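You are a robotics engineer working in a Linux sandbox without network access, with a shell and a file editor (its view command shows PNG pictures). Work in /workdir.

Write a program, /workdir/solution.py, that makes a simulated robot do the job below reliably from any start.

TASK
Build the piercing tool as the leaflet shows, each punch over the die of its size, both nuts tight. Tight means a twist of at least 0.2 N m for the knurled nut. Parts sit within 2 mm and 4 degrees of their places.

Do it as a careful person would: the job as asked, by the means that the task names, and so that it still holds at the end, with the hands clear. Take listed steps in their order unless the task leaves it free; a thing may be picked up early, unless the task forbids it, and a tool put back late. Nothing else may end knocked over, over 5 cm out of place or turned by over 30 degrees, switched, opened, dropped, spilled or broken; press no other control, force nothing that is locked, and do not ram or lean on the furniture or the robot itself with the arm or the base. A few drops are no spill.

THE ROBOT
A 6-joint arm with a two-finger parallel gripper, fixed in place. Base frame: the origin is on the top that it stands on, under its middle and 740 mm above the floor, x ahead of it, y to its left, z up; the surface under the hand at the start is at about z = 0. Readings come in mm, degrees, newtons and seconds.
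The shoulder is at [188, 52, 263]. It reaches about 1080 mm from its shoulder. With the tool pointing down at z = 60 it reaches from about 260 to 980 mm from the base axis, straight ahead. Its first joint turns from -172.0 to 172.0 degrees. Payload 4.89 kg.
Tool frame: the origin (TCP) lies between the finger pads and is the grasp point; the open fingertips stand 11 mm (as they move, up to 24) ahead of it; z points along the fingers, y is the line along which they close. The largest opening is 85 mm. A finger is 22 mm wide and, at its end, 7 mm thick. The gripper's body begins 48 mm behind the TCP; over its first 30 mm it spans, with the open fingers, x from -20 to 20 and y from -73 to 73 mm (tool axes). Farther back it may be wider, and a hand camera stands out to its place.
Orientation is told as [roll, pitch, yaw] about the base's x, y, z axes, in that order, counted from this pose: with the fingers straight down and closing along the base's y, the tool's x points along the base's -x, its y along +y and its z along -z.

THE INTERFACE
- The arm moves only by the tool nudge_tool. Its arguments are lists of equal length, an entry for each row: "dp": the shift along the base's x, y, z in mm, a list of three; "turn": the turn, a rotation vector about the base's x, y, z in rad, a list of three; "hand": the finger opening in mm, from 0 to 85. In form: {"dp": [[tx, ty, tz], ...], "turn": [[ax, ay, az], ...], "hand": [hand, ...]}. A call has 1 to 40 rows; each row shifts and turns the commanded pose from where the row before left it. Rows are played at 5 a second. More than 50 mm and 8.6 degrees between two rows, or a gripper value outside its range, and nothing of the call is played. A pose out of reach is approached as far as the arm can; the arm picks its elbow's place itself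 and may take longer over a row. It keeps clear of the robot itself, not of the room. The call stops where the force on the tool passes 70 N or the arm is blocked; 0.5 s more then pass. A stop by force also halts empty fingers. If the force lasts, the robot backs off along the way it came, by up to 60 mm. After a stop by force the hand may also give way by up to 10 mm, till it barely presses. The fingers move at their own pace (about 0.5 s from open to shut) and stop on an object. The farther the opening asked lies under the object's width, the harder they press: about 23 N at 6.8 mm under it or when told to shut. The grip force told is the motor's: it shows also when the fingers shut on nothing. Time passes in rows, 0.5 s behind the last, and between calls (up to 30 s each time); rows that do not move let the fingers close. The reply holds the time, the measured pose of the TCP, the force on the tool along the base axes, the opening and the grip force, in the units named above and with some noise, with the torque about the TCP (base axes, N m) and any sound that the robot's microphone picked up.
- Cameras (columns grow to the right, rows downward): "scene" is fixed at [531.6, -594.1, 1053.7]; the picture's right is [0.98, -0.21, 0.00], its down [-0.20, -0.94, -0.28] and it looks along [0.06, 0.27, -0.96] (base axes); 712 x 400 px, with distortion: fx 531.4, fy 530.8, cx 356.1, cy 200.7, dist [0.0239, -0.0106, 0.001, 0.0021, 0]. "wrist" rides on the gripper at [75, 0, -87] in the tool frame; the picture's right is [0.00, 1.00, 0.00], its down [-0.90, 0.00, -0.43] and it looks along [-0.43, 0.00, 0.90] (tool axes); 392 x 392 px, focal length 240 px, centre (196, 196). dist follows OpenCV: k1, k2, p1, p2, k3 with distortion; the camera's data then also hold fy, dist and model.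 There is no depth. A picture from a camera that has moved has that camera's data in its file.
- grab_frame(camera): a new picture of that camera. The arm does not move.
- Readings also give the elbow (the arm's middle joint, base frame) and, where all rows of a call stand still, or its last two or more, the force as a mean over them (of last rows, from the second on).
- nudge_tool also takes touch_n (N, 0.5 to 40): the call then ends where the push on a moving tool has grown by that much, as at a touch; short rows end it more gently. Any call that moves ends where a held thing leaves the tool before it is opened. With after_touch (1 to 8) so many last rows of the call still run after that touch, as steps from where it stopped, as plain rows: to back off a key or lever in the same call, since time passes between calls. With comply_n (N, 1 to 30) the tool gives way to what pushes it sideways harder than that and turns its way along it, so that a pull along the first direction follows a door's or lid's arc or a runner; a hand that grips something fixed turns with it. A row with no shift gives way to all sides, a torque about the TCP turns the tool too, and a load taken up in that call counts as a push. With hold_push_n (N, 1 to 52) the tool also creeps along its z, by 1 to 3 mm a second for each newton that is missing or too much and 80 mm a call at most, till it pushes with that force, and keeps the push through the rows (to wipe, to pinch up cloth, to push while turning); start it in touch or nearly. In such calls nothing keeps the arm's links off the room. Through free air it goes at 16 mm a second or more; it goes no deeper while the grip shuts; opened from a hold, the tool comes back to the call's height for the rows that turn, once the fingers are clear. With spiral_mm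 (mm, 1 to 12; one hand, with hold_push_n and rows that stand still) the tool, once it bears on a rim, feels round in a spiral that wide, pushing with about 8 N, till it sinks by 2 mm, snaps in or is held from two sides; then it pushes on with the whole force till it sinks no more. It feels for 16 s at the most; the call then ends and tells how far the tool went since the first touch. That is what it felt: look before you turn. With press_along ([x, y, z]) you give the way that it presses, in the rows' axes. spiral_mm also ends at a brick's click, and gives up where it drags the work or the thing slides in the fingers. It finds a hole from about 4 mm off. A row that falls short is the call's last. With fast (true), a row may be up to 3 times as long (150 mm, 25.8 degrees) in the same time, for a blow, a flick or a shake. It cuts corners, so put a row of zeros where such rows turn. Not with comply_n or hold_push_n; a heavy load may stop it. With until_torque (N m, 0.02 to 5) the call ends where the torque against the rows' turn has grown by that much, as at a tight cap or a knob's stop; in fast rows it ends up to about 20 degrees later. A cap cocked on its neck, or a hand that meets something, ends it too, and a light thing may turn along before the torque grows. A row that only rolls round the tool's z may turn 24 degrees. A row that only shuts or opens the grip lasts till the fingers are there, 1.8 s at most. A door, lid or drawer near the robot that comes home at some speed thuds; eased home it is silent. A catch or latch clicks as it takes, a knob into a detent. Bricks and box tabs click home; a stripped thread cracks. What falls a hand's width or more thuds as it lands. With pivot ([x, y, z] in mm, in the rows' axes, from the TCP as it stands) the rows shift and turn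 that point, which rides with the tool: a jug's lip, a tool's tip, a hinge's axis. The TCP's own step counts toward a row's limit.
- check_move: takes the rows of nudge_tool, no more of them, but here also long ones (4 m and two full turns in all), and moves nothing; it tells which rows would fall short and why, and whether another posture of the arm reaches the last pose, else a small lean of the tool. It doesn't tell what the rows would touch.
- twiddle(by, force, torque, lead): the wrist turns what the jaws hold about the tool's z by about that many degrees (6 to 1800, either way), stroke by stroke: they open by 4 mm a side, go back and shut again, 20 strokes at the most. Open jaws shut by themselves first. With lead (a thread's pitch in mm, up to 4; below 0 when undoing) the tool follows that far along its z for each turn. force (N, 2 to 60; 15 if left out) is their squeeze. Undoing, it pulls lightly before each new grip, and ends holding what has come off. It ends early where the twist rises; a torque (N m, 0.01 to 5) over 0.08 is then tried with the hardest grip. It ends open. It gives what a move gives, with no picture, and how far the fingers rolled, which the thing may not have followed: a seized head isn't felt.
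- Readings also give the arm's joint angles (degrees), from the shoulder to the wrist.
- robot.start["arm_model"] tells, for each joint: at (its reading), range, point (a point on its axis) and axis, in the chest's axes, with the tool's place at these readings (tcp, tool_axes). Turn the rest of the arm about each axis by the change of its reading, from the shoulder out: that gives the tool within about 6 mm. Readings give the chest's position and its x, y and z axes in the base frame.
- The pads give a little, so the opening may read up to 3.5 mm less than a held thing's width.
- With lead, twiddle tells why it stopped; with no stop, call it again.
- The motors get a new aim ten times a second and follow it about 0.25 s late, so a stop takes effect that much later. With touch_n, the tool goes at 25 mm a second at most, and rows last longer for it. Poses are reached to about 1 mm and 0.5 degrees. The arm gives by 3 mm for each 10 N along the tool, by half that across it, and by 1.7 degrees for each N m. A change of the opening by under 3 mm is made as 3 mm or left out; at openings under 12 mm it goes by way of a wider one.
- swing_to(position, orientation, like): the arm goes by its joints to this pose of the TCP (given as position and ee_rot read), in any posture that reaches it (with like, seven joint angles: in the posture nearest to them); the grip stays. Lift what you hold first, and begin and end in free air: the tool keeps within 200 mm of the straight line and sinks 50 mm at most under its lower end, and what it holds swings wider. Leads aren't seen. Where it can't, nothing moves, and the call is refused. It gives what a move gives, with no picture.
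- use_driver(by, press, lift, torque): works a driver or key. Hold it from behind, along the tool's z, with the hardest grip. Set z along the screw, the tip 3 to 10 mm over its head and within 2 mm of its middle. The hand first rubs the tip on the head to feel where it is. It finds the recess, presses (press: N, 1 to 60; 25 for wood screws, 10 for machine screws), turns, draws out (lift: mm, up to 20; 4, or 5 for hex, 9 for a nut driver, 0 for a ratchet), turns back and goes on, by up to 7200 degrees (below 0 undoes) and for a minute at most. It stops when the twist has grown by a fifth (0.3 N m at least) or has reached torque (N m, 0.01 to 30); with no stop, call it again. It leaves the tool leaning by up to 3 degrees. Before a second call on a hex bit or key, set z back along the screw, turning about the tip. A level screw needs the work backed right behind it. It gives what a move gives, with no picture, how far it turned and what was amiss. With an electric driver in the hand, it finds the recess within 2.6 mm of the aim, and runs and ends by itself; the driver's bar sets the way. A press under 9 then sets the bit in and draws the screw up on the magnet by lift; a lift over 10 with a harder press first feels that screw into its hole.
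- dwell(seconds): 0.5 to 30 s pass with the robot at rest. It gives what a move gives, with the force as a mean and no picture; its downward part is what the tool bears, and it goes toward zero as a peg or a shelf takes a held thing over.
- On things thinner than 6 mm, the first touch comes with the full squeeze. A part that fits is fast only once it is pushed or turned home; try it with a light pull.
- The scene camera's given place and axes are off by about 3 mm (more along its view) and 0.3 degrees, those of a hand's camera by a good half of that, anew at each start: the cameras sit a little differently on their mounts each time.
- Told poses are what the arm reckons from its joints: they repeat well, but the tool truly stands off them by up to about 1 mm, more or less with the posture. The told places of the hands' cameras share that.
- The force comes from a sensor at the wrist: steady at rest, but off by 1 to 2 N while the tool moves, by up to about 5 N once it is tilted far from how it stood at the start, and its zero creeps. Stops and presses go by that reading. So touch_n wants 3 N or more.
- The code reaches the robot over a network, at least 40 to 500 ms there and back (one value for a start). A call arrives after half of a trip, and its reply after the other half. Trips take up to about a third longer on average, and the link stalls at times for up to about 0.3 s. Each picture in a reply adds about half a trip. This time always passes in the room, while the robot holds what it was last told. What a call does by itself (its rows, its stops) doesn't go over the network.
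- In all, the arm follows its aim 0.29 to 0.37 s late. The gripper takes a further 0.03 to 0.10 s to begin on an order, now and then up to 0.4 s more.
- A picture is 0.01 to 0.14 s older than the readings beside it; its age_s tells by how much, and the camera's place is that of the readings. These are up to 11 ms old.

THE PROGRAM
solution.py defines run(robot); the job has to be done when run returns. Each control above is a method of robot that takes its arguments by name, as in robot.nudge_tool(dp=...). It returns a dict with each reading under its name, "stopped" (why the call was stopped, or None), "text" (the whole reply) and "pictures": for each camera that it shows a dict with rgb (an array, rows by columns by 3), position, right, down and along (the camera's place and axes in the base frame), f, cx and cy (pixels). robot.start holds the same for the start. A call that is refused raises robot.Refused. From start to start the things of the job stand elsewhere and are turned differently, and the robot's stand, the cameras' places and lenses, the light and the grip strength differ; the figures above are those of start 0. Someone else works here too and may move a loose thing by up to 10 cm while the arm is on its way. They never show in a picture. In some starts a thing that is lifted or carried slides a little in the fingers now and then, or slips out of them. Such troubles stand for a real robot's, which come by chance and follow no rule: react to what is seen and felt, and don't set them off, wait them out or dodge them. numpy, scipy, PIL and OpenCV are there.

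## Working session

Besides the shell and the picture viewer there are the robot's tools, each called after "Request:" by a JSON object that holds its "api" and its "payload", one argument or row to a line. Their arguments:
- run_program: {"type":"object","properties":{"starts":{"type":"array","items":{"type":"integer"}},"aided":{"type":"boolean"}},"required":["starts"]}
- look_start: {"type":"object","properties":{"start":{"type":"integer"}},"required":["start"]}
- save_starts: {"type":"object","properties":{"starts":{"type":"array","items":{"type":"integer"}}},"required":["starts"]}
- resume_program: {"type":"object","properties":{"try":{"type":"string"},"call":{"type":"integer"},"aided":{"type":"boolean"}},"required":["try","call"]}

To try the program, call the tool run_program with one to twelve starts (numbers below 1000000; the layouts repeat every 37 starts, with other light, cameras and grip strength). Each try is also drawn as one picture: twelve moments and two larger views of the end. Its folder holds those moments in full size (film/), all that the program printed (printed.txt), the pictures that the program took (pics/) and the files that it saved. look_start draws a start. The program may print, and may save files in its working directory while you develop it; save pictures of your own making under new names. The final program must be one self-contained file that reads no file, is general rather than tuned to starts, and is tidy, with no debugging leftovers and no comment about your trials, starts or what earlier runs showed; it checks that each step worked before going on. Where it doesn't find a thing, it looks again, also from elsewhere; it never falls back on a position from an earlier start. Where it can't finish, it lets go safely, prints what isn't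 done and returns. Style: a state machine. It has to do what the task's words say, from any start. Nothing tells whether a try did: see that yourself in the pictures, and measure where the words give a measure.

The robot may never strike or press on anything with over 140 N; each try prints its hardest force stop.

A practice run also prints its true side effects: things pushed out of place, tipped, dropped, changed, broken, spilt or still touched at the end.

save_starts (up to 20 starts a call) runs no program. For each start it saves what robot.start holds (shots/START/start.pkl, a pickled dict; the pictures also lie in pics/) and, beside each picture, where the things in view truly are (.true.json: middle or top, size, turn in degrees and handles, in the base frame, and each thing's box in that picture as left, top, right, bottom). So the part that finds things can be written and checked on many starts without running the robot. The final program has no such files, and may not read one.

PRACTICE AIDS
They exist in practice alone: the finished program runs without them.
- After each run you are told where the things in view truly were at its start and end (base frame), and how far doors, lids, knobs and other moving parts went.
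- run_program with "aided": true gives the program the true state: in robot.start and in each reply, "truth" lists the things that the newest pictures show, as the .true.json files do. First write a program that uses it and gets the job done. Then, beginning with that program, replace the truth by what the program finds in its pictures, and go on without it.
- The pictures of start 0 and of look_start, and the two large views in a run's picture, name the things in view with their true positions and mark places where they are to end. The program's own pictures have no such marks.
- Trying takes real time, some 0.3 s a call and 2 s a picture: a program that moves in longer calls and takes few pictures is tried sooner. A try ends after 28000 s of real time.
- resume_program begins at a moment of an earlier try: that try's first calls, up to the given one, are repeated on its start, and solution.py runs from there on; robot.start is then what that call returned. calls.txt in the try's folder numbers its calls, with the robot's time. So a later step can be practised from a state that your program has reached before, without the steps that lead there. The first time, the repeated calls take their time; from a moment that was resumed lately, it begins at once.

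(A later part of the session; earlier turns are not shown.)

```bash
cd /workdir && sed -n 420,970p solution.py
```

```text
        for solid in solids:
            uv = np.clip(self.project(solid.hull(grow)), -3000, 3000)
            cv2.fillConvexPoly(mask, cv2.convexHull(np.round(uv).astype(np.int32)), 1)
        return mask > 0

    def bare(self, known):
        """A mask of the pixels that neither the robot nor the known solids take up."""
        return ~(self.cover(self.blockers, 2) | self.cover(known, 1))

    def colour(self, finish):
        """How much each pixel looks like that finish (0 to 1), judged against the bench."""
        light, warm, green = cv2.split(self.tone)
        grey = ramp(-warm, 0.14, 0.3) * ramp(warm, -0.8, -0.65) * ramp(-green, -0.11, -0.06)
        if finish == "steel":
            return grey * ramp(light, -0.7, -0.3)
        if finish == "black":
            return grey * ramp(-light, 0.05, 0.35)
        if finish == "cream":
            return grey * ramp(light, 0.1, 0.35) * ramp(warm, -0.46, -0.38)
        if finish == "yellow":
            return ramp(green, 0.05, 0.11) * ramp(warm, -0.35, -0.22)
        if finish == "green":
            return ramp(green, 0.08, 0.14) * ramp(-warm, 0.3, 0.42)
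        if finish == "blue":
            return ramp(-warm, 0.7, 0.9)
        wood = ramp(-np.abs(warm), -0.26, -0.16) * ramp(-np.abs(green), -0.08, -0.05)
        return wood if finish == "wood" else 1 - wood

    def silhouette(self):
        """The view with no edges but those between the bench and what stands on it."""
        view, mask = copy.copy(self), cv2.GaussianBlur(cv2.medianBlur(self.colour("print"), 5), (0, 0), 1)
        view.gx, view.gy = (cv2.Scharr(np.dstack([mask] * 3), cv2.CV_32F, *order) for order in ((1, 0), (0, 1)))
        return view

    def sample(self, image, uv, smooth=cv2.INTER_LINEAR):
        uv = np.asarray(uv, np.float32)
        return cv2.remap(image, uv if uv.ndim == 3 else uv[None], None, smooth)


class Plan:
    """A level square of the room, onto which views are laid flat."""

    def __init__(self, views, centre, reach, z, step, known=()):
        offsets = np.arange(-reach, reach + step, step)
        x, y = np.meshgrid(centre[0] + offsets, centre[1] + offsets)
        self.points, self.step = np.dstack([x, y, np.full_like(x, z)]), step
        self.layers = []
        for view in views:
            uv = view.project(self.points).astype(np.float32)
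            near = 400 / np.linalg.norm(self.points - view.eye, axis=2)
            self.layers.append((view, uv, view.sample(view.bare(known).astype(np.float32), uv) * near ** 4))
        self.seen = sum(weight for _, _, weight in self.layers)

    def laid(self, image_of):
        total = sum(view.sample(image_of(view), uv) * weight for view, uv, weight in self.layers)
        return (total / (self.seen + 1e-4)).astype(np.float32)

    def colour(self, finish):
        return self.laid(lambda view: view.colour(finish))

    def stencil(self, boxes, yaw, size):
        """A mask of the (x0, x1, y0, y1) boxes, turned by the yaw."""
        n = int(size / self.step) + 1
        y, x = np.mgrid[-n:n + 1, -n:n + 1] * self.step
        c, s = np.cos(np.radians(yaw)), np.sin(np.radians(yaw))
        u, v = c * x + s * y, c * y - s * x
        inside = np.max([np.min([u - x0, x1 - u, v - y0, y1 - v], 0) for x0, x1, y0, y1 in boxes], 0)
        return ramp(inside, -self.step / 2, self.step / 2).astype(np.float32)

    def blur(self, image, mm):
        return cv2.GaussianBlur(image, (0, 0), mm / self.step)


class TopPlan(Plan):
    """The plan just over a plate, where a part stands out by edges that are not those of the things known."""

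    def __init__(self, view, plate, z, things):
        higher = [solid for thing in things for solid in thing.solids if solid.pose[2, 3] > plate.middle[2] + 6]
        super().__init__([view], plate.middle, plate.shape.length / 2 + 50, z, 1.5, higher)
        known = np.zeros(view.rgb.shape[:2], np.uint8)
        for thing in things:
            for u, v in view.project(apply(thing.pose, outline(thing.shape, thing.pose, view)[0])):
                cv2.circle(known, (round(u), round(v)), 3, 1, -1)
        edges = ramp(np.sqrt((view.gx ** 2 + view.gy ** 2).sum(2)), 1.5 * view.faint, 3 * view.faint) * (1 - known)
        self.busy = cv2.morphologyEx(self.laid(lambda _: edges), cv2.MORPH_CLOSE, np.ones((7, 7)))

    def colour(self, finish):
        return 1 - self.busy if finish == "wood" else self.busy * super().colour(finish)


def correlate(image, kernel):
    return cv2.filter2D(image, -1, kernel, borderType=cv2.BORDER_CONSTANT)


def find_flat(shape, plan, count=3):
    """The likeliest poses of a thing that lies flat on the bench, judged by its colour in the plan."""
    like = plan.colour(shape.finish)
    contrast = like - plan.colour("wood")
    size = np.hypot(*np.abs(shape.margin).reshape(-1, 2, 2).max((0, 2)))

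    def respond(yaw):
        inside = plan.stencil(shape.footprint, yaw, size)
        outside = plan.stencil(shape.margin, yaw, size) * (1 - inside)
        merit = correlate(contrast, inside / inside.sum() - 0.7 * outside / outside.sum())
        return merit * (correlate(like, outside / outside.sum()) < 0.3) if isinstance(shape, Turned) else merit

    yaws = np.arange(0, 180 if isinstance(shape, (Plate, Rails)) else 360, min(450 / size, 15))
    merit = np.array([respond(yaw) for yaw in yaws])
    merit[:, plan.blur(like, min(size / 2, 35)) < 0.03] = 0
    rest = shift(z=-shape.radius if isinstance(shape, Turned) else -shape.height)
    poses = []
    while len(poses) < count and merit.max() > 0.5:
        k, row, column = np.unravel_index(merit.argmax(), merit.shape)
        spot = plan.points[row, column]
        poses.append(shift(*spot) @ turn("z", yaws[k]) @ rest)
        merit[:, np.linalg.norm(plan.points - spot, axis=2) < 0.5 * size] = 0
    return poses


def find_blobs(finish, plan, size=9.0):
    """Points of the plan that show small round patches of that finish."""
    smooth = plan.blur(plan.colour(finish), size)
    xx, xy, yy = (cv2.Sobel(smooth, -1, *order) / 4 for order in ((2, 0), (1, 1), (0, 2)))
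    roundness = -((xx + yy) / 2 + np.hypot((xx - yy) / 2, xy)) * (size / plan.step) ** 2
    peaks = (roundness == cv2.dilate(roundness, np.ones((11, 11)))) & (roundness > 0.035)
    return plan.points[peaks & (plan.blur(plan.colour("wood"), 2 * size) > 0.2)]


def outline(shape, pose, view, others=()):
    """The edge points and tangents that the view shows, and their share of all."""
    eye = apply(inverse(pose), view.eye)
    points, tangents = (np.vstack(part) for part in zip(*shape.edges(eye)))
    own = np.ones(len(points), bool)
    for solid in shape.opaque:
        own &= ~solid.hides(points, eye, -0.1)
    points, tangents = points[own], tangents[own]
    if shape.finish == "steel" and abs(pose[2, 2]) < 0.7:
        points[:, :2] -= DARK_FLANK * unit(points[:, :2]) * tangents[:, 2:]
    seen = view.sees(apply(pose, points), others)
    return points[seen], tangents[seen], seen.sum() / max(len(seen), 1)


def normals(view, pose, points, tangents):
    uv = view.project(apply(pose, points))
    along = unit(view.project(apply(pose, points + 0.1 * tangents)) - uv)
    return uv, along[:, ::-1] * (1, -1)


def nearest_edges(view, uv, normal, reach):
    """Across each outline point: the offset of the picture's edge, and how sure it is."""
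    steps = np.arange(-reach - 0.5, reach + 0.6, 0.25)
    xy = uv[:, None] + steps[:, None] * normal[:, None]
    gx, gy = (view.sample(g, xy, cv2.INTER_CUBIC) for g in (view.gx, view.gy))
    nx, ny = normal[:, 0, None, None], normal[:, 1, None, None]
    across = np.linalg.norm(gx * nx + gy * ny, axis=2)
    along = np.linalg.norm(gy * nx - gx * ny, axis=2)
    left, middle, right = across[:, :-2], across[:, 1:-1], across[:, 2:]
    sure = middle ** 2 / (middle ** 2 + 3 * along[:, 1:-1] ** 2 + view.faint ** 2)
    sure *= (middle > left) & (middle >= right)
    merit = sure * middle ** 0.3 * np.exp(-0.5 * (steps[1:-1] / (0.7 * reach)) ** 2)
    pick = np.arange(len(uv)), merit.argmax(1)
    bend = np.minimum(left[pick] - 2 * middle[pick] + right[pick], -1e-6)
    fine = np.clip(0.5 * (left[pick] - right[pick]) / bend, -0.5, 0.5)
    return steps[1:-1][pick[1]] + 0.25 * fine, sure[pick]


def grain(view, rows, normal):
    """For each row of pixels: how much the picture changes along the normals rather than across them."""
    gx, gy = view.sample(view.gx, rows), view.sample(view.gy, rows)
    nx, ny = normal[:, :1].astype(np.float32), normal[:, 1:].astype(np.float32)
    across, along = ((gx * nx + gy * ny) ** 2).sum(2), ((gy * nx - gx * ny) ** 2).sum(2)
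    return ((across - along) / (across + along + (2 * view.faint) ** 2)).mean(1)


def slide(shape, pose, view, reach, others=()):
    """Shift a pose over the bench to where its outline lies best on the picture's edges."""
    points, tangents, _ = outline(shape, pose, view, others)
    if len(points) < 8:
        return -1.0, pose
    thin = slice(None, None, len(points) // 200 + 1)
    uv, normal = normals(view, pose, points[thin], tangents[thin])
    top = apply(pose, (0, 0, shape.height))
    offsets = np.arange(-reach, reach + 0.01, max(0.8 / view.scale(top), reach / 14))
    shifts = np.array([(x, y, 0) for x in offsets for y in offsets])
    xy = uv[None] + (view.project(top + shifts) - view.project(top))[:, None]
    merit = grain(view, xy, normal)
    return float(merit.max()), moved(pose, shifts[merit.argmax()])


def edge_equations(shape, pose, view, reach, basis, others=()):
    """Weighted linear equations for a small twist of the pose in the basis frame."""
    points, tangents, _ = outline(shape, pose, view, others)
    if len(points) < 4:
        return np.zeros((0, 6)), np.zeros(0)
    uv, normal = normals(view, pose, points, tangents)
    offset, sure = nearest_edges(view, uv, normal, reach)
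    local = apply(inverse(basis) @ pose, points)
    motions = [np.tile(axis, (len(local), 1)) for axis in np.eye(3)]
    motions += [np.cross(axis, local) for axis in np.eye(3)]
    slopes = np.array([((view.project(apply(basis, local + 1e-4 * m)) - uv) * normal).sum(1) / 1e-4
                       for m in motions]).T
    weight = np.sqrt(sure / (1 + (offset / (0.35 * reach)) ** 2))
    return slopes * weight[:, None], offset * weight


def agreement(shape, pose, view, others=()):
    """How well the outline lies on edges (0 to 1), and the share of it that is in view."""
    points, tangents, share = outline(shape, pose, view, others)
    if len(points) < 8:
        return 0.0, 0.0
    offset, sure = nearest_edges(view, *normals(view, pose, points, tangents), 1.5)
    return float((sure * np.exp(-0.5 * (offset / 0.7) ** 2)).mean()), share


def likeness(shape, pose, view, others=()):
    """How much the upper side shows the shape's finish (0 to 1), and a grain along its curves (-1 to 1)."""
    points, tangents = (np.vstack(part) for part in zip(*shape.crown(pose[2, :3])))
    seen = view.sees(apply(pose, points), others)
    if seen.sum() < 4:
        return 0.0, 0.0
    uv, normal = normals(view, pose, points[seen], tangents[seen])
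    glare = ramp(view.sample(view.rgb, uv)[..., :2].min(2), 235, 250)
    finish = np.maximum(view.sample(view.colour(shape.finish), uv), 0.4 * glare)
    return float(finish.mean()), float(grain(view, uv[None], normal)[0])


def fit(shape, pose, views, slack, others=(), basis=None, reaches=(3, 3, 2, 2, 1.5)):
    """Refine a pose on the pictures' edges.

    The slack tells how far it is expected to be off, along (mm) and about
    (degrees) the axes of the basis frame, which is the part's own if not given.
    """
    basis = pose if basis is None else basis
    stiffness = np.diag(1 / np.r_[slack[:3], np.radians(slack[3:])] ** 2)
    total, relative = np.zeros(6), inverse(basis) @ pose
    for reach in reaches:
        rows = [edge_equations(shape, pose, view, reach, basis, others) for view in views]
        slopes, offsets = np.vstack([r[0] for r in rows]), np.concatenate([r[1] for r in rows])
        step = np.linalg.solve(slopes.T @ slopes + stiffness, slopes.T @ offsets - stiffness @ total)
        total += step
        basis = basis @ twist(step)
        pose = basis @ relative
    return frame(Rotation.from_matrix(pose[:3, :3]).as_matrix(), pose[:3, 3])


def calibrate(views, pose):
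    """From several views of the bolster: its pose, and the hand camera's place on its mount."""
    mount, total = np.eye(4), np.zeros(12)
    slack = np.r_[20, 20, 0.5, np.radians([0.1, 0.1, 5]), 2, 2, 4, np.radians([0.3, 0.3, 0.3])]
    stiffness = np.diag(1 / slack ** 2)
    for reach in (5, 4, 3, 3, 2, 2, 1.5, 1.5):
        slopes, offsets = [], []
        for view in views:
            of_part, offset = edge_equations(BOLSTER, pose, view, reach, pose)
            of_camera = edge_equations(BOLSTER, pose, view, reach, view.camera)[0]
            slopes.append(np.c_[of_part, -of_camera])
            offsets.append(offset)
        slopes, offsets = np.vstack(slopes), np.concatenate(offsets)
        step = np.linalg.solve(slopes.T @ slopes + stiffness, slopes.T @ offsets - stiffness @ total)
        total += step
        pose, mount = pose @ twist(step[:6]), mount @ twist(step[6:])
        for view in views:
            view.camera = view.told @ mount
    return pose, mount


# ---------------------------------------------------------------- what is where

@dataclass(eq=False)
class Thing:
    """A shape at a pose, with how well the pictures bear that out."""

    shape: object
    pose: np.ndarray
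    score: float = 0.0

    @property
    def solids(self):
        return placed(self.shape.solids, self.pose)

    @property
    def middle(self):
        return apply(self.pose, (0, 0, self.shape.height / 2))

    @property
    def floor(self):
        return min(solid.hull()[:, 2].min() for solid in self.solids)

    @property
    def ceiling(self):
        return max(solid.hull()[:, 2].max() for solid in self.solids)


def solids_of(things):
    return [solid for thing in things for solid in thing.solids]


# How far a pose may be off, along (mm) and about (degrees) its three axes
LEVEL = (6, 6, 0.05, 0.02, 0.02, 5)
RESTING = (6, 6, 5, 6, 3, 5)
SEATED = (1.0, 1.0, 0.1, 0.05, 0.05, 0.4)
ON_STUD = (0.4, 0.4, 1.0, 0.05, 0.05, 0.4)
GRIPPED = (0.15, 0.15, 0.4, 0.05, 0.6, 0.05)
SLID = (0.2, 0.15, 2.0, 0.05, 3.0, 0.05)
SURE, FOUND, SITS, LOST = 0.54, 0.42, 0.33, 0.2
COLLAR_SHOWS = 1.2      # a nut on its head has all the edges of an upright one, and more to match


def showing(views, shape, pose, others):
    """The few views that show the shape best."""
    views = [view for view in views if (np.abs(view.project(pose[:3, 3]) / view.size - 0.5) < 0.6).all()]
    merit = [outline(shape, pose, view, others)[2] * view.scale(pose[:3, 3]) for view in views]
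    return [views[k] for k in np.argsort(merit)[::-1][:3] if merit[k] > 0.45 * max(merit)]


def judged(shape, pose, views, others):
    scores, shares = np.array([agreement(shape, pose, view, others) for view in views]).T
    return Thing(shape, pose, float(scores @ shares / max(shares.sum(), 0.6)))


def borne_out(thing, views, others):
    """The thing, marked down where its colour or, if it lies, the grain of its surface is wrong."""
    if isinstance(thing.shape, (Turned, Plate)):
        finish, lengthwise = max(likeness(thing.shape, thing.pose, view, others) for view in views)
        thing.score *= ramp(finish, 0.1, 0.45)
        if abs(thing.pose[2, 2]) < 0.3:
            thing.score *= ramp(-lengthwise if isinstance(thing.shape, Coil) else lengthwise, -0.6, 0.1)
    if thing.shape is NUT and thing.pose[2, 2] < -0.7:
        thing.score *= COLLAR_SHOWS
    return thing


def stands_out(thing, view, bare):
    """How well its finish fills a round thing's mantle and ends at its rim (0 to 1), judged by the bare pixels."""
    faces = [Solid.rod(radius, z, z) for radius, *ends in thing.shape.sections for z in ends]
    mantle = view.cover(thing.solids, -0.5) & ~view.cover(placed(faces, thing.pose))
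    rim = view.cover(thing.solids, 5) & ~view.cover(thing.solids, 1.5)
    finish = view.colour(thing.shape.finish) * bare
    inside, outside = (finish[mask].sum() / max(bare[mask].sum(), 1) for mask in (mantle, rim))
    return bare[mantle].sum() / max(mantle.sum(), 1) * ramp(inside - 3 * outside, 0.55, 0.9)


def located(thing, views, slack, others):
    """The thing as the views show it, close to its pose."""
    pose = fit(thing.shape, thing.pose, views, slack, others)
    return borne_out(judged(thing.shape, pose, views, others), views, others)


def settle(shape, pose, views, others, slack, reach):
    """The thing that fits the views best within reach of that pose, either way round."""
    views = showing(views, shape, pose, others)
    if not views:
        return Thing(shape, pose)
    ways = spun(pose, (0, 180) if isinstance(shape, Plate) else (0,))
    ways = [slide(shape, way, views[0], reach, others)[1] for way in ways]
    if isinstance(shape, Turned):
        basis = shift(*Thing(shape, ways[0]).middle)
        ways = [fit(shape, ways[0], views, slack, others, basis, (2.5, 2, 1.5))]
    else:
        ways = [fit(shape, way, views, slack, others, reaches=(5, 4, 3, 2, 1.5)) for way in ways]
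    return borne_out(best(judged(shape, way, views, others) for way in ways), views, others)


def best(things):
    return max(things, key=lambda thing: thing.score, default=None)


def find_fixture(shape, views, centre, reach, others=()):
    """The best match for something that stands level on the bench, or None."""
    plan = Plan(views, centre, reach, shape.height, 4.0, others)
    found = best(settle(shape, pose, views, others, LEVEL, 20) for pose in find_flat(shape, plan))
    return found if found and found.score > 0.7 * FOUND else None


def lined_up(leaflet, views):
    """The leaflet's pose, moved along it to where its lower corners stand out from the bench."""
    xs = np.arange(-500, 501, 5.0)
    strip = apply(leaflet.pose @ LEAFLET.board, [(x, y, 0) for y in range(15, 80, 15) for x in xs])
    votes = sum(view.sees(strip) * (view.sample(view.colour("print"), view.project(strip))[0] - 0.5) for view in views)
    profile = np.repeat([-1, 1, 0.3, 1, -1], [8, 8, 69, 8, 8])
    return leaflet.pose @ shift(xs[np.convolve(votes.reshape(-1, len(xs)).sum(0), profile, "same").argmax()])


def in_hand(held, tool, view, pushed):
    """The held thing anew, in the tool's frame: as it was gripped, unless the view shows that it slid.

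    Unless it was pushed, it can only have slid down.
    """
    def refined(pose, slack):
        return judged(shape, fit(shape, pose, [view], slack, basis=pad), [view], ())

    shape, level = held.shape, unit(np.cross(tool[:3, 1], UP))
    pad = frame(np.c_[level, np.cross(UP, level), UP], apply(tool, (0, 0, fingertip(shape.width) - 5)))
    slides = [(sink, tilt) for sink in np.arange(-9 if pushed else -1.5, 12, 1.5) for tilt in range(-18, 19, 3)]
    slides += [(sink, side * tilt) for sink in (-3, 0, 3) for side in (-1, 1) for tilt in range(21, 100, 4)]
    guesses = [pad @ shift(z=-sink) @ turn("y", tilt) @ inverse(pad) @ tool @ held.pose for sink, tilt in slides]
    guesses.sort(key=lambda pose: -agreement(shape, pose, view)[0])
    kept, slid = refined(tool @ held.pose, GRIPPED), best(refined(pose, SLID) for pose in guesses[:5])
    change = max(angle(slid.pose[:3, 2], kept.pose[:3, 2]), np.linalg.norm(slid.middle - kept.middle))
    need = 0.1 + kept.score * np.interp(change, (2, 5, 15, 45), (1, 1.35, 1.35, 2))
    found = slid if slid.score > max(need, 0.8 * FOUND) else kept
    return Thing(shape, inverse(tool) @ found.pose, found.score)


def fallen(shape, view, plan_at, level, others):
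    """The likeliest poses of a round part that has come to rest anyhow on that level."""
    blobs = find_blobs(shape.finish, plan_at(level + min(shape.height, 25)))
    poses = [moved(way, view.along_sight(blob, level + share * shape.height) * (1, 1, 0) + level * UP)
             for blob in blobs for way, share in ((np.eye(4), 0.9), (shape.flipped, 0.4))[:2 if shape.neck else 1]]
    yaws = range(0, 360, 15) if shape.height < 40 else [way + off for way in (0, 180) for off in range(-6, 7, 3)]
    for spot in find_flat(shape, plan_at(level + shape.radius), 4):
        for ways in (half @ fall for fall in shape.falls for half in np.split(spun(spot, yaws), 2)):
            matches = [slide(shape, way, view, 4, others) for way in ways]
            matches = [borne_out(Thing(shape, pose, merit), [view], others) for merit, pose in matches]
            poses += [thing.pose for thing in sorted(matches, key=lambda thing: -thing.score)[:2]]
    return poses


def propped(shape, pose, view, others):
    """The likeliest poses of a plate that shows about there, but leans on something."""
    leans = [turn("x", roll) for roll in (-28, -14, 14, 28)] + [turn("y", pitch) for pitch in (-16, -8, 8, 16)]
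    matches = []
    for way in (pose @ spin @ lean for spin in spun(np.eye(4), (0, 180)) for lean in leans):
        middle = view.along_sight(pose[:3, 3], way[2, 3] - Thing(shape, way).floor)
        matches.append(slide(shape, frame(way[:3, :3], middle), view, 8, others))
    return [way for _, way in sorted(matches, key=lambda match: -match[0])[:2]]


class Bench:
    """What is known of the bench: its fixtures, the loose parts and the tool built so far."""

    def __init__(self):
        self.fixtures, self.loose, self.built = [], [], []
        self.sought = None      # the shape that is needed now
        self.mistaken = []      # where it seemed to be, but could not be had

    @property
    def things(self):
        return self.fixtures + self.loose + self.built

    def solids(self, without=None):
        return solids_of(thing for thing in self.things if thing is not without)

    def candidates(self, shape):
        return [thing for thing in self.loose if thing.shape is shape]

    def doubts(self, thing):
        return sum(np.linalg.norm(thing.middle - spot) < 12 for spot in self.mistaken)

    def forget(self, thing):
        self.loose = [other for other in self.loose if other is not thing]
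        self.mistaken.append(thing.middle)

    def in_the_way(self, thing):
        """Whether a loose thing lies on the tool."""
        return self.built[0].solids[0].distance(thing.middle * (1, 1, 0) + UP) < 5

    def update(self, views, centre, reach, astray=False):
        """Find anew the loose parts within reach of the centre; if astray, the sought one may lie anyhow."""
        def inside(thing):
            return thing.solids[0].distance(np.r_[centre[:2], thing.middle[2]]) < reach

        def in_sight(thing):
            share = max(outline(thing.shape, thing.pose, view, self.solids(thing))[2] for view in views)
            return share > (0.3 if thing.shape is self.sought and np.linalg.norm(thing.middle - centre) < 5 else 0.6)

        earlier = [thing for thing in self.loose if inside(thing) and in_sight(thing)]
        self.loose = [thing for thing in self.loose if thing not in earlier]
        for matches in (self.plates(views, centre, reach, earlier, astray), self.in_holder(views),
                        self.turned(views, centre, reach, earlier, astray)):
            self.accept(list(filter(inside, matches)), views)

    def plates(self, views, centre, reach, earlier, astray):
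        fixed = solids_of(self.built + [thing for thing in self.fixtures if thing.shape is not RAILS])
        plan = Plan(views, centre, reach + 110, 15.0, 4.0, fixed)
        for shape in filter(self.wanted, PLATES):
            poses = find_flat(shape, plan)
            if astray and shape is self.sought:
                poses += [way for pose in poses for way in propped(shape, pose, views[0], fixed)]
            for pose in [thing.pose for thing in earlier if thing.shape is shape] + poses:
                yield settle(shape, pose, views, fixed, RESTING, 8)

    def in_holder(self, views):
        for holder in self.fixtures:
            for x, diameter in HOLDER.holes * (holder.shape is HOLDER):
                for shape in filter(self.wanted, (PILLAR, *PUNCHES)):
                    if 0 < diameter - 2 * shape.sections[0][0] < 3:
                        pose = shift(*apply(holder.pose, (x, 0, HOLDER_FLOOR)))
                        yield settle(shape, pose, views, self.solids(), LEVEL, 2)

    def turned(self, views, centre, reach, earlier, astray):
        known = self.solids()
        guesses = [(thing.shape, thing.pose) for thing in earlier if thing.shape in TURNED]
        for view in views:
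            plan = Plan([view], view.along_sight(view.eye + view.camera[:3, 2], 15), 330, 15.0, 2.0, known)
            for finish in ("steel", "yellow"):
                for blob in find_blobs(finish, plan):
                    for shape in (shape for shape in TURNED if shape.finish == finish and self.wanted(shape)):
                        pose = shift(*view.along_sight(blob, 0.9 * shape.height)[:2])
                        if not any(other is shape and apart(guess, pose) < 5 for other, guess in guesses):
                            guesses.append((shape, pose))
        if self.sought is NUT:
            guesses += [(shape, pose @ shape.flipped) for shape, pose in guesses]
        if astray and self.sought in TURNED:
            guesses += [(self.sought, pose) for pose in self.strays(views[0], centre, reach)]
        for shape, pose in guesses:
            if np.linalg.norm(Thing(shape, pose).middle[:2] - centre[:2]) < reach + 30:
                thing = settle(shape, pose, views, known, LEVEL, 7 if abs(pose[2, 2]) > 0.9 else 2)
                if shape.finish == "steel" and pose[2, 2] < 0.9:
                    thing.score += 0.2 * stands_out(thing, views[0], views[0].bare(known)) - 0.06
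                yield thing

    def strays(self, view, centre, reach):
        """Poses in which the sought round part may lie on the bench, or on top of a plate."""
        shape, known = self.sought, self.solids()
        poses = fallen(shape, view, lambda z: Plan([view], centre, reach + 50, z, 1.5, known), 0, known)
        for plate in (thing for thing in self.things if thing.shape in (BOLSTER, *PLATES)):
            level, body = apply(plate.pose, plate.shape.height * UP)[2], plate.solids[0]
            if body.distance(np.r_[centre[:2], level]) < reach:
                for pose in fallen(shape, view, lambda z: TopPlan(view, plate, z, self.things), level, known):
                    if body.distance(np.r_[Thing(shape, pose).middle[:2], level]) < 3:
                        poses.append(pose)
        return poses

    def wanted(self, shape):
        """How many parts of that shape are still to be built in."""
        return sum(seat.shape is shape for seat in SEATS[len(self.built) - 1:])

    def need(self, thing):
        """The score that a match has to reach.

        Spare ones have to be sure.  The sought one gets the benefit of the doubt, unless it was mistaken there before.
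        """
        spare = len(self.candidates(thing.shape)) >= self.wanted(thing.shape)
        doubts = self.doubts(thing) - 1 if thing.shape is self.sought else 0
        return FOUND - 0.1 * isinstance(thing.shape, Coil) + 0.12 * spare + 0.07 * doubts

    def accept(self, things, views):
        """Take in the best matches that lie neither in nor behind others."""
        fixed, known = solids_of(self.built), len(self.loose)
        for thing in sorted(things, key=lambda thing: self.need(thing) - thing.score):
            if isinstance(thing.shape, Plate) and any(other.shape is thing.shape for other in self.loose[known:]):
                continue
            need = self.need(thing)
            others = solids_of(self.loose)
            if thing.score > need and all(solid.distance(thing.middle) > 4 for solid in others + fixed):
                shown = showing(views, thing.shape, thing.pose, others)
                if shown and judged(thing.shape, thing.pose, shown, others).score > 0.8 * need:
                    self.loose.append(thing)
```

```bash
cd /workdir && sed -n 970,1470p solution.py
```

```text
# ---------------------------------------------------------------- the robot's shape

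SHOULDER = np.array([60.0, 0.0, 263.0])
UPPER_ARM, FOREARM, SIDE_STEP, WRIST, HAND = 425.0, 392.0, 134.0, 100.0, 242.0
JOINT_LOW = np.array([-165, -90, 12, -60, 25, -171])
JOINT_HIGH = np.array([165, 107, 161, 268, 155, 171])
TOOL_DOWN = frame(np.diag([-1.0, 1.0, -1.0]))
CAMERA = frame(np.array([(0, 1, 0), (-0.9032, 0, -0.4292), (-0.4292, 0, 0.9032)]).T, (75, 0, -87.5))
STAND = [Solid.box((-120, 160), (-210, 130), (68, 100)), Solid.rod(110, 0, 70),
         Solid.rod(78, 100, 335, x=SHOULDER[0]), Solid.rod(45, 100, 900, -85, -165)]
OPEN = 85.0
SQUEEZE = 28.0
FINGER_HALF = 11.0
TRAVEL_GAP = 66.0


def fingertip(opening):
    """How far the fingertips stand ahead of the TCP."""
    return float(np.sqrt(57.5 ** 2 - (opening / 2 - 5.7) ** 2) - 33.0)


def hand_solids(opening):
    """The fingers and the palm, in the tool frame."""
    tip, y = fingertip(opening), opening / 2
    solids = [Solid.box((-20, 20), (-26, 26), (-75, -48))]
    for side in (-1, 1):
        solids += [Solid.box((-11, 11), (side * y, side * (y + 7)), (tip - 38, tip)),
                   Solid.box((-8, 8), (side * (y + 6), side * (y + 13)), (tip - 38, tip - 5))]
        for a, b, half in (((y + 9, tip - 42), (13, -77), 20), ((y + 9, tip - 42), (y + 26, tip - 49), 14),
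                           ((y + 26, tip - 49), (62, -90), 14)):
            a, b = np.array([0, side * a[0], a[1]]), np.array([0, side * b[0], b[1]])
            solids.append(Solid(moved(swing(UP, b - a), (a + b) / 2), (half, 7, np.linalg.norm(b - a) / 2 + 6)))
    return solids


def hand_balls(opening):
    """Balls (x, y, z, radius) that fill out the hand, with room to spare behind the fingers."""
    tip, y = fingertip(opening), opening / 2
    balls = [(0, 0, z, 46) for z in range(-125, -280, -30)]
    balls += [(82, 0, -98, 26), (56, 0, -114, 14), (0, 0, -96, 44)]
    balls += [(-42, v, z, 20) for v in (-8, 8) for z in (-90, -108)]
    balls += [(x, v, -60, 14) for x in (-9, 9) for v in (-14, 0, 14)]
    for side in (-1, 1):
        balls += [(x, side * (y + out), tip - back, 0) for x in (-11, -5.5, 0, 5.5, 11)
                  for out, back in ((0, 0), (3.5, 0), (7.5, 0), (7.5, 8), (7.5, 16), (7.5, 26), (0, 12))]
        balls += [(x, side * (y + 7), tip - back, 6) for x in (-3, 3) for back in (13, 22, 31)]
        for t in np.linspace(0, 1, 4):
            for (v0, z0), (v1, z1), x in (((y + 9, tip - 42), (13, -77), 13), ((y + 26, tip - 49), (62, -90), 7)):
                balls += [(s * x, side * (v0 + t * (v1 - v0)), z0 + t * (z1 - z0), 10) for s in (-1, 1)]
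    return np.array(balls, float)


def posture(poses):
    """For tool poses: joint angles, the wrist's second axis and balls that fill out the arm."""
    poses = np.reshape(poses, (-1, 4, 4))
    x, z = poses[:, :3, 0], poses[:, :3, 2]
    centre = poses[:, :3, 3] - HAND * z - SHOULDER
    base = (np.arctan2(centre[:, 1], centre[:, 0])
            - np.arcsin(np.minimum(SIDE_STEP / np.hypot(centre[:, 0], centre[:, 1]), 1)))
    out = np.c_[np.cos(base), np.sin(base), np.zeros(len(base))]
    side = np.cross(UP, out)
    axis = unit(np.cross(z, side))
    wrist = centre - WRIST * axis
    far, high = (wrist * out).sum(1), wrist[:, 2]
    bend = np.arccos(np.clip((far ** 2 + high ** 2 - UPPER_ARM ** 2 - FOREARM ** 2)
                             / (2 * UPPER_ARM * FOREARM), -1, 1))
    lean = np.arctan2(far, high) - np.arctan2(FOREARM * np.sin(bend), UPPER_ARM + FOREARM * np.cos(bend))
    pitch = lean + bend + np.arctan2(axis[:, 2], (axis * out).sum(1))
    roll = np.arctan2((np.cross(x, axis) * z).sum(1), -(x * axis).sum(1))
    joints = np.degrees(np.c_[base, lean, bend, pitch, np.arccos((z * side).sum(1)), roll])
    elbow = UPPER_ARM * (np.sin(lean)[:, None] * out + np.cos(lean)[:, None] * UP)
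    end = wrist - SIDE_STEP * side
    links = [(wrist - 15 * axis, centre, 4, 45), (end - 13 * side, wrist, 5, 45),
             (elbow + 7 * side, end + 7 * side, 12, 44), (elbow + 27 * side, elbow + 147 * side, 4, 60),
             (138 * side, 138 * side + 0.15 * elbow, 3, 56), (138 * side + 0.85 * elbow, 138 * side + elbow, 3, 56),
             (138 * side + 0.2 * elbow, 138 * side + 0.8 * elbow, 15, 38)]
    balls = [np.c_[SHOULDER + a + t * (b - a), np.full(len(base), radius)]
             for a, b, count, radius in links for t in np.linspace(0, 1, count)]
    return joints, axis, np.stack(balls, 1)


def in_reach(poses):
    joints = posture(poses)[0]
    return ((joints > JOINT_LOW) & (joints < JOINT_HIGH)).all(1)


def gaps(poses, opening, obstacles, load=()):
    """For tool poses: the gaps from the arm, hand and load to the bench and to each obstacle."""
    poses = np.reshape(poses, (-1, 4, 4))
    solids = [*obstacles, *STAND]
    table = np.full((len(poses), len(solids) + 1), -np.inf)
    able = in_reach(poses)
    if not able.any():
        return table
    poses = poses[able]
    hand = np.vstack([hand_balls(opening), *load])
    points = np.einsum("nij,kj->nki", poses[:, :3, :3], hand[:, :3]) + poses[:, None, :3, 3]
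    arm = posture(poses)[2]
    least = np.full((len(poses), len(solids) + 1), 40.0)
    for where, radius, among in ((points, hand[:, 3], solids), (arm[..., :3], arm[0, :, 3], obstacles)):
        least[:, -1] = np.minimum(least[:, -1], (where[..., 2] - radius).min(1))
        low, high = (where - radius[:, None]).min(1) - 40, (where + radius[:, None]).max(1) + 40
        for k, solid in enumerate(among):
            hull = solid.hull()
            near = ((hull.min(0) < high) & (hull.max(0) > low)).all(1)
            least[near, k] = np.minimum(least[near, k], (solid.distance(where[near]) - radius).min(1))
    table[able] = least
    return table


def room(poses, opening, obstacles, load=()):
    return gaps(poses, opening, obstacles, load).min(1)


def underside(pose, opening, load=()):
    """The height of the lowest point of the hand and its load."""
    balls = np.vstack([hand_balls(opening), *load])
    return float((apply(pose, balls[:, :3])[:, 2] - balls[:, 3]).min())


def straight(a, b, step=45.0):
    """Poses along a straight line from a to b, without a."""
    rotation = Rotation.from_matrix(b[:3, :3] @ a[:3, :3].T).as_rotvec()
    count = int(np.ceil(max(apart(a, b) / step, np.degrees(np.linalg.norm(rotation)) / 8, 1e-6)))
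    return [frame(cv2.Rodrigues(t * rotation)[0] @ a[:3, :3], (1 - t) * a[:3, 3] + t * b[:3, 3])
            for t in np.arange(1, count + 1) / count]


def around(a, b):
    """Poses from a to b, without a, that pass round the base and keep the wrist off its stops."""
    ends = []
    for pose in (a, b):
        x, y, z = pose[:3, 3] - SHOULDER
        bearing = np.degrees(np.arctan2(y, x))
        ends.append(np.r_[bearing, np.hypot(x, y), z, posture(pose)[0][0, 5],
                          turn("z", -bearing)[:3, :3] @ pose[:3, 2]])
    poses = []
    for t in np.linspace(0, 1, 61):
        bearing, far, z, roll, *way = (1 - t) * ends[0] + t * ends[1]
        pose = moved(turn("z", bearing) @ shift(far, 0, z) @ swing(-UP, way) @ TOOL_DOWN, SHOULDER)
        poses.append(pose @ turn("z", roll - posture(pose)[0][0, 5]))
    kept = [a]
    for pose, after in zip(poses[1:], poses[2:]):
        if len(straight(kept[-1], after)) > 1:
            kept += straight(kept[-1], pose)
    return kept[1:] + straight(kept[-1], b)


def raised(pose, height, opening, obstacles, load=(), slant=0.0):
    """The pose lifted to that height, as close to that outward slant as the arm's reach and the obstacles allow."""
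    out = unit((pose[:3, 3] - SHOULDER) * (1, 1, 0))
    rise = max(height - pose[2, 3], 0)
    need = np.clip(room(pose, opening, obstacles, load)[0] - 1, -40, 8)
    slants = sorted((0, -0.3, 0.3, -0.6, 0.6, -1, 1, -1.5, 2), key=lambda other: abs(other - slant))
    options = [moved(pose, rise * (UP + other * out)) for other in slants]
    for option in options:
        if room(straight(pose, option, 25), opening, obstacles, load).min() >= need:
            return option
    return options[int(in_reach(options).argmax())]


def way_out(pose, opening, obstacles, load=()):
    """The poses that lead sideways from under whatever bars the way up; mostly there are none."""
    need = np.clip(room(pose, opening, obstacles, load)[0] - 1, -40, 8)
    steps = [apply(turn("z", way), (far, 0, 0)) for far in (25, 50, 80) for way in range(0, 360, 45)]
    for step in [np.zeros(3), *steps]:
        aside = moved(pose, step)
        top = raised(aside, pose[2, 3] + 100, opening, obstacles, load)
        if room(straight(pose, aside, 10) + straight(aside, top, 15), opening, obstacles, load).min() >= need:
            return straight(pose, aside, 15) if step.any() else []
    return []


def route(start, goal, opening, obstacles, load, slant):
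    """The poses of the lowest clear way up, across and down, else of the widest; None if there is none."""
    def gap(leg):
        return room(leg, opening, obstacles, load).min()

    leave, arrive = np.minimum(room([start, goal], opening, obstacles, load) - 1, 8)
    low = max(pose[2, 3] + TRAVEL_GAP - underside(pose, opening, load) for pose in (start, goal))
    widest, way = 1.0, None
    for height in low + np.array([0, 25, 50, 80, 120, 170, 230, 300]):
        a, b = (raised(pose, height, opening, obstacles, load, slant) for pose in (start, goal))
        up, across, down = straight(start, a, 30), around(a, b), straight(b, goal, 30)
        width = gap([a, *across])
        if width > widest + 1 and gap(up) >= leave and gap(down) >= max(arrive, 0):
            widest = width
            way = (up if apart(start, a) > 1 else []) + across + (down if apart(b, goal) > 1 else [])
        if widest > 16:
            break
    return way


def vantages(target, distance, roll):
    """Tool poses that show the target amid the hand camera's clear field, best first."""
    x, y, _ = target - SHOULDER
    towards = shift(*target) @ turn("z", np.degrees(np.arctan2(y, x)))
    behind = TOOL_DOWN @ shift(z=-distance) @ turn("x", -14) @ inverse(CAMERA)
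    ways = [(lean, spin) for lean in (0, 12, -12, 24, -24, 36, -36, 48) for spin in ALL_ROUND]
    poses = np.array([towards @ turn("y", -lean) @ turn("z", spin) @ behind for lean, spin in ways])
    cost = np.abs(np.array(ways)[:, 0]) / 12 + np.abs(posture(poses)[0][:, 5] - roll) / 40
    return poses[np.argsort(cost)]


# ---------------------------------------------------------------- moving

class Setback(Exception):
    """A step did not work out; the job decides what to try next."""


class Arm:
    """The robot's controls, in terms of poses."""

    def __init__(self, robot):
        self.robot, self.reading = robot, robot.start
        self.hand = OPEN
        self.mount = np.eye(4)

    @property
    def pose(self):
        axes = Rotation.from_euler("xyz", self.reading["ee_rot"], degrees=True).as_matrix()
        return frame(axes @ TOOL_DOWN[:3, :3], self.reading["position"])

    @property
    def opening(self):
        return self.reading["opening"]

    @property
    def roll(self):
        return self.reading["joint angles"][-1]

    def rows(self, poses):
        """The shifts and turns that lead from here through the poses."""
        steps = list(zip([self.pose, *poses], poses))
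        return ([(b[:3, 3] - a[:3, 3]).tolist() for a, b in steps],
                [Rotation.from_matrix(b[:3, :3] @ a[:3, :3].T).as_rotvec().tolist() for a, b in steps])

    def play(self, shifts, turns=None, rest=0, **options):
        """Play rows and then so many still ones; tell why the robot stopped, if it did."""
        still = [[0.0, 0.0, 0.0]]
        turns = still * len(shifts) if turns is None else turns
        shifts = [[float(v) for v in row] for row in shifts] + still * rest
        turns = [[float(v) for v in row] for row in turns] + still * rest
        for first in range(0, len(shifts), 40):
            some = slice(first, first + 40)
            self.reading = self.robot.nudge_tool(
                dp=shifts[some], turn=turns[some], hand=[float(self.hand)] * len(shifts[some]), **options)
            if self.reading["stopped"]:
                return self.reading["stopped"]
        return None

    def follow(self, poses, rest=1, **options):
        return self.play(*self.rows(poses), rest=rest, **options)

    def can_follow(self, poses):
        poses = poses[::-(len(poses) // 40 + 1)][::-1]
        shifts, turns = self.rows(poses)
        answer = self.robot.check_move(dp=shifts, turn=turns, hand=[float(self.hand)] * len(shifts))
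        return "would fall short" not in answer["text"]

    def travel(self, goals, obstacles, load=(), beyond=None):
        """Go to the first goal with a clear way to it and a pose in reach beyond; tell which, or None."""
        opening = max(self.hand, self.opening)
        out = way_out(self.pose, opening, obstacles, load)
        for index, goal in enumerate(goals):
            for slant in (0, 1, 2):
                path = route([self.pose, *out][-1], goal, opening, obstacles, load, slant)
                if path is None:
                    break
                if self.can_follow(out + path + ([] if beyond is None else [beyond[index]])):
                    self.go(out + path)
                    return index
        return None

    def go(self, path, **options):
        stopped = self.follow(path, **options)
        if not stopped and 1.5 < apart(self.pose, path[-1]) < 15:
            stopped = self.follow(straight(self.pose, path[-1]), **options)
        if stopped or apart(self.pose, path[-1]) > 4:
            raise Setback(stopped or "the arm fell short")

    def set_hand(self, opening, rest=3):
        self.hand = float(np.clip(opening, 0, OPEN))
        return self.play([], rest=rest)

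    def twiddle(self, degrees, lead, torque):
        """Turn what is between the fingers; tell how far they rolled, and the twist that they came up against."""
        self.reading = self.robot.twiddle(by=float(degrees), force=SQUEEZE, lead=lead, torque=torque)
        self.hand, stopped = self.opening, self.reading["stopped"] or ""
        short_of = re.search(r"at about ([\d.]+) N m", stopped)
        if stopped and not short_of and "torque" not in stopped:
            raise Setback(stopped)
        return self.reading["fingers rolled"], float(short_of[1]) if short_of else torque if stopped else 0.0

    def look(self, camera="wrist"):
        picture = self.robot.grab_frame(camera=camera)["pictures"][camera]
        hand = placed(hand_solids(self.opening), self.pose)
        if camera == "wrist":
            return View({**picture, "position": (self.pose @ CAMERA)[:3, 3]}, hand, self.mount)
        balls = np.vstack([posture(self.pose)[2][0], *(
            np.r_[apply(self.pose, ball[:3]), ball[3]] for ball in hand_balls(self.opening) if ball[3] > 15)])
        return View(picture, hand + STAND + [Solid.rod(r, z - r, z + r, x, y) for x, y, z, r in balls])


# ---------------------------------------------------------------- grips

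LEANS = (0, 10, -10, 20, -20, 30, -30, 38, -38, 45, -45, 55, -55, 90, -90)
WIDE, NARROW = 14.0, 8.0
DRAW = 30.0
EASY_REACH = 770.0


@dataclass
class Grip:
    """Where the tool takes a part, how that then lies in its frame, and whether it can be seated so."""

    tool: np.ndarray
    held: np.ndarray
    opening: float
    direct: bool
    cost: float


def grip_frame(width, hold, lean=0, depth=np.inf):
    """The leaning tool in the frame of a part of that width.

    The fingers' lowest corner is at the hold, and their leading one at most the depth past the axis.
    """
    corner = FINGER_HALF * (np.cos(np.radians(lean)) + abs(np.sin(np.radians(lean))))
    return (shift(np.sign(lean) * max(corner - depth, 0), 0, hold + corner) @ turn("y", lean) @ TOOL_DOWN
            @ shift(z=FINGER_HALF - fingertip(width)))


def purchase(shape, tool):
    """How many mm of a round part the pads bear on, for a tool pose in its frame."""
    heights = np.arange(shape.neck, shape.height - min(shape.chamfer, 1), 0.25)
    x, _, z = apply(inverse(tool), heights[:, None] * UP).T
    return 0.25 * np.sum((np.abs(x) < FINGER_HALF) & (np.abs(z - fingertip(shape.width) + 18) < 18))


def grip_frames(part, lean):
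    """The tool poses in a part's frame that give a firm hold with that lean, and what speaks against them."""
    shape = part.shape
    if isinstance(shape, Plate):
        return [(spin @ grip_frame(shape.width, hold, lean), rank)
                for rank, hold in enumerate(shape.holds) for spin in spun(np.eye(4), (0, 180))]
    way, holds = (shape.flipped, (1.5,)) if part.pose[2, 2] < -0.7 else (np.eye(4), shape.holds)
    depths = (np.inf, shape.radius - 1.3) if lean else (np.inf,)
    frames = [(way @ grip_frame(shape.width, hold, lean, depth), rank + 2 * shallow)
              for rank, hold in enumerate(holds) for shallow, depth in enumerate(depths)]
    return [(tool, cost + max(7 - purchase(shape, tool), 0)) for tool, cost in frames if purchase(shape, tool) > 3]


def rests(held):
    """The poses in which a held part may be set down: upright, lying or, failing these, as it hangs."""
    shape = held.shape
    hanging = Thing(shape, TOOL_DOWN @ held.pose)
    poses = list(shape.rests) if held.score > LOST else []
    poses += [moved(hanging.pose, -np.r_[hanging.middle[:2], hanging.floor])]
    drops = [max(1.5 - underside(pose @ inverse(held.pose), shape.width + NARROW), 0) for pose in poses]
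    return [moved(pose, drop * UP) for pose, drop in zip(poses, drops) if drop < 4 or pose is poses[-1]]


def load_of(thing):
    """Points (as balls without radius) that fill out a thing."""
    grids = [apply(solid.pose, np.stack(np.meshgrid(
        *(np.linspace(-half, half, int(half / 8) + 2) for half in solid.half)), -1).reshape(-1, 3))
        for solid in thing.solids]
    return [np.c_[grid, np.zeros(len(grid))] for grid in grids]


def drawbacks(poses, opening, obstacles, roll=None, least=0.8):
    """What speaks against tool poses that are reached from above; infinite where they lack the least gap."""
    poses = np.reshape(poses, (-1, 4, 4))
    cost = np.zeros(len(poses))
    for rise in (0, 0.4 * DRAW, DRAW):
        fits = np.isfinite(cost)
        table = gaps(shift(z=rise) @ poses[fits], opening, obstacles)
        cost[fits] += np.where(table.min(1) > least, (np.maximum(7 - table, 0) ** 2).sum(1) / 15, np.inf)
    joints = posture(poses)[0]
    margin = np.minimum(joints - JOINT_LOW, JOINT_HIGH - joints).min(1)
    return cost + 4 * ramp(-margin, -18, 0) + (0 if roll is None else np.abs(joints[:, 5] - roll) / 150)


def placings(held, places, obstacles, roll=None, least=-1.2):
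    """Those of the places where a held thing can be put, with their costs, best first."""
    tools = [place @ inverse(held.pose) for place in places]
    costs = drawbacks(tools, held.shape.width + NARROW, obstacles, roll, least)
    return [(places[k], costs[k]) for k in np.argsort(costs) if np.isfinite(costs[k])]


def onward_cost(part, held, place, obstacles):
    """Whether a part held so can be seated, and the cost of that or of first setting it down better."""
    ways = placings(held, place @ held.shape.twins, obstacles, least=0.8)
    if ways:
        return True, ways[0][1]
    stands, *lies = (underside(rest @ inverse(held.pose), held.shape.width) > 1 for rest in held.shape.rests)
    up = part.pose[2, 2]
    return False, 25 if stands else 35 if any(lies) and up < -0.4 else 50 if up < 0.7 else np.inf


def grips(part, place, obstacles, roll, leans=LEANS):
    """The ways to take a part that is to go to that place, best first."""
    shape, found = part.shape, []
    spins = part.pose[None]
    if isinstance(shape, Turned):
        spins = part.pose @ shape.twins
        spins = spins[(np.abs(spins[:, 2, 1]) < 0.14) & ((spins[:, 2, 2] > -0.7) | (shape.neck > 0))]
    for lean in leans:
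        if sum(grip.direct and grip.cost < abs(lean) / 8 + 3 for grip in found) >= 2:
            break
        for tool, cost in grip_frames(part, lean):
            wide, narrow = (drawbacks(spins @ tool, shape.width + gap, obstacles + part.solids, roll)
                            for gap in (WIDE, NARROW))
            costs = np.minimum(wide, narrow + 1) + abs(lean) / 8 + cost
            if np.isfinite(costs).any():
                direct, onward = onward_cost(part, Thing(shape, inverse(tool)), place, obstacles)
                openings = shape.width + np.where(wide < narrow + 1, WIDE, NARROW)
                found += [Grip(spins[k] @ tool, inverse(tool), openings[k], direct, costs[k] + onward)
                          for k in np.flatnonzero(np.isfinite(costs + onward))]
    return sorted(found, key=lambda grip: grip.cost)


def bare_spots(spots, shape, obstacles, hand):
    """The few spots that leave most room round a part and are easy to reach, best first."""
    free = np.min([solid.distance(spots + 10 * UP) for solid in obstacles + STAND], 0)
    far = np.linalg.norm((spots - SHOULDER)[:, :2], axis=1)
    merit = (np.minimum(free, 70 + shape.width) - 0.3 * np.maximum(np.maximum(far - EASY_REACH, 430 - far), 0)
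             - 0.02 * np.linalg.norm(spots - hand[:3, 3], axis=1))
    chosen = []
    while len(chosen) < 5:
        chosen.append(spots[merit.argmax()])
        merit -= 25 * ramp(-np.linalg.norm(spots - chosen[-1], axis=1), -90, -30)
    return chosen


def layings(held, spots, seat, obstacles, roll):
    """Places for a held part on these spots, best first; if it has to lie, then so that a leaning hand can take it."""
    def cost(way):
        onward = grips(Thing(held.shape, way[0]), seat, obstacles, roll, (45, -45))
        return way[1] + (onward[0].cost if onward else 100)

    places = []
    for rest in rests(held):
        ways = [placings(held, spun(shift(*spot), ALL_ROUND[::2]) @ rest, obstacles, roll, 0.8) for spot in spots]
        if rest[2, 2] < 0.7 and not places:
            places += [place for place, _ in sorted(sum(ways, []), key=cost)[:10]]
        else:
            places += [place for some in ways for place, _ in some[:2]]
    return places


def can_pinch(part):
    """Whether a part lies on its side and is short enough to be pinched by its ends."""
    return abs(part.pose[2, 2]) < 0.8 and isinstance(part.shape, Turned) and part.shape.height < 60


def escapes(part, pinch, obstacles, towards):
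    """The shifts that slide a part into the open, best first; one that could roll has to go along its axis."""
    rim = np.vstack([solid.hull() for solid in part.solids])
    points = np.vstack([rim, *((rim + np.roll(rim, k, 0)) / 2 for k in range(1, 8))])
    points[:, 2] = part.middle[2]
    solids = [solid for solid in [*obstacles, *STAND] if solid.hull()[:, 2].max() > part.floor + 3]

    def merit(step):
        way, far = np.linspace(0, 1, 9), np.linalg.norm(step)
        free = np.array([min(solid.distance(points + t * step).min() for solid in solids) for t in way])
        rubbing = min(free[0], 3) - (free + 0.05 * far * way).min()
        beyond = np.linalg.norm((part.middle + step - SHOULDER)[:2]) - EASY_REACH
        return (min(free[-1], 30) - 3 * max(rubbing, 0) - 0.3 * max(beyond, 0)
                - 0.1 * far + 0.04 * step @ unit(towards - part.middle))

    rolls = abs(part.pose[2, 2]) < 0.5 and not pinch
    ahead, ways = (unit(part.pose[:3, 2] * (1, 1, 0)), (0, 180)) if rolls else (np.eye(3)[0], ALL_ROUND)
    steps = [apply(turn("z", way), far * ahead) for way in ways for far in (30, 55, 80, 110, 140)]
    return sorted(steps, key=merit, reverse=True)


def drags(part, pinch, opening, step, obstacles, roll):
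    """Tool poses that make that step with the fingertips at a part's ends, or on top of it; best first."""
    top = part.middle[2] + part.shape.height / 2 if part.pose[2, 2] > 0.9 else part.ceiling
    spins, hands = ALL_ROUND, [grip_frame(opening, top)]
    if pinch:
        spins, hands = (90, 270), [grip_frame(part.shape.height, part.floor + 1, lean) for lean in LEANS[:11]]
    axis = turn("z", np.degrees(np.arctan2(part.pose[1, 2], part.pose[0, 2])))
    spins = spun(shift(*part.middle[:2]) @ axis, spins)
    ways = [(offset, hand) for offset in (0, 4, -4, 7, -7) for hand in hands]
    tools = np.vstack([spins @ shift(offset) @ hand for offset, hand in ways])
    costs = np.repeat([abs(offset) + angle(hand[:3, 2], -UP) / 8 for offset, hand in ways], len(spins))
    for share in np.linspace(0, 1, int(np.linalg.norm(step) / 35) + 2):
        fits = np.isfinite(costs)
        costs[fits] += drawbacks(shift(*share * step) @ tools[fits], opening, obstacles, roll)
    return [tools[k] for k in np.argsort(costs) if np.isfinite(costs[k])]


def hover(tool, opening, height, obstacles):
    """The pose over a grip from which the hand, clear of that height, looks at the part."""
    rise = max(TRAVEL_GAP, height + 22) - underside(tool, opening)
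    return raised(moved(tool, np.clip(rise, 0, DRAW) * UP), tool[2, 3] + rise, opening, obstacles)
```

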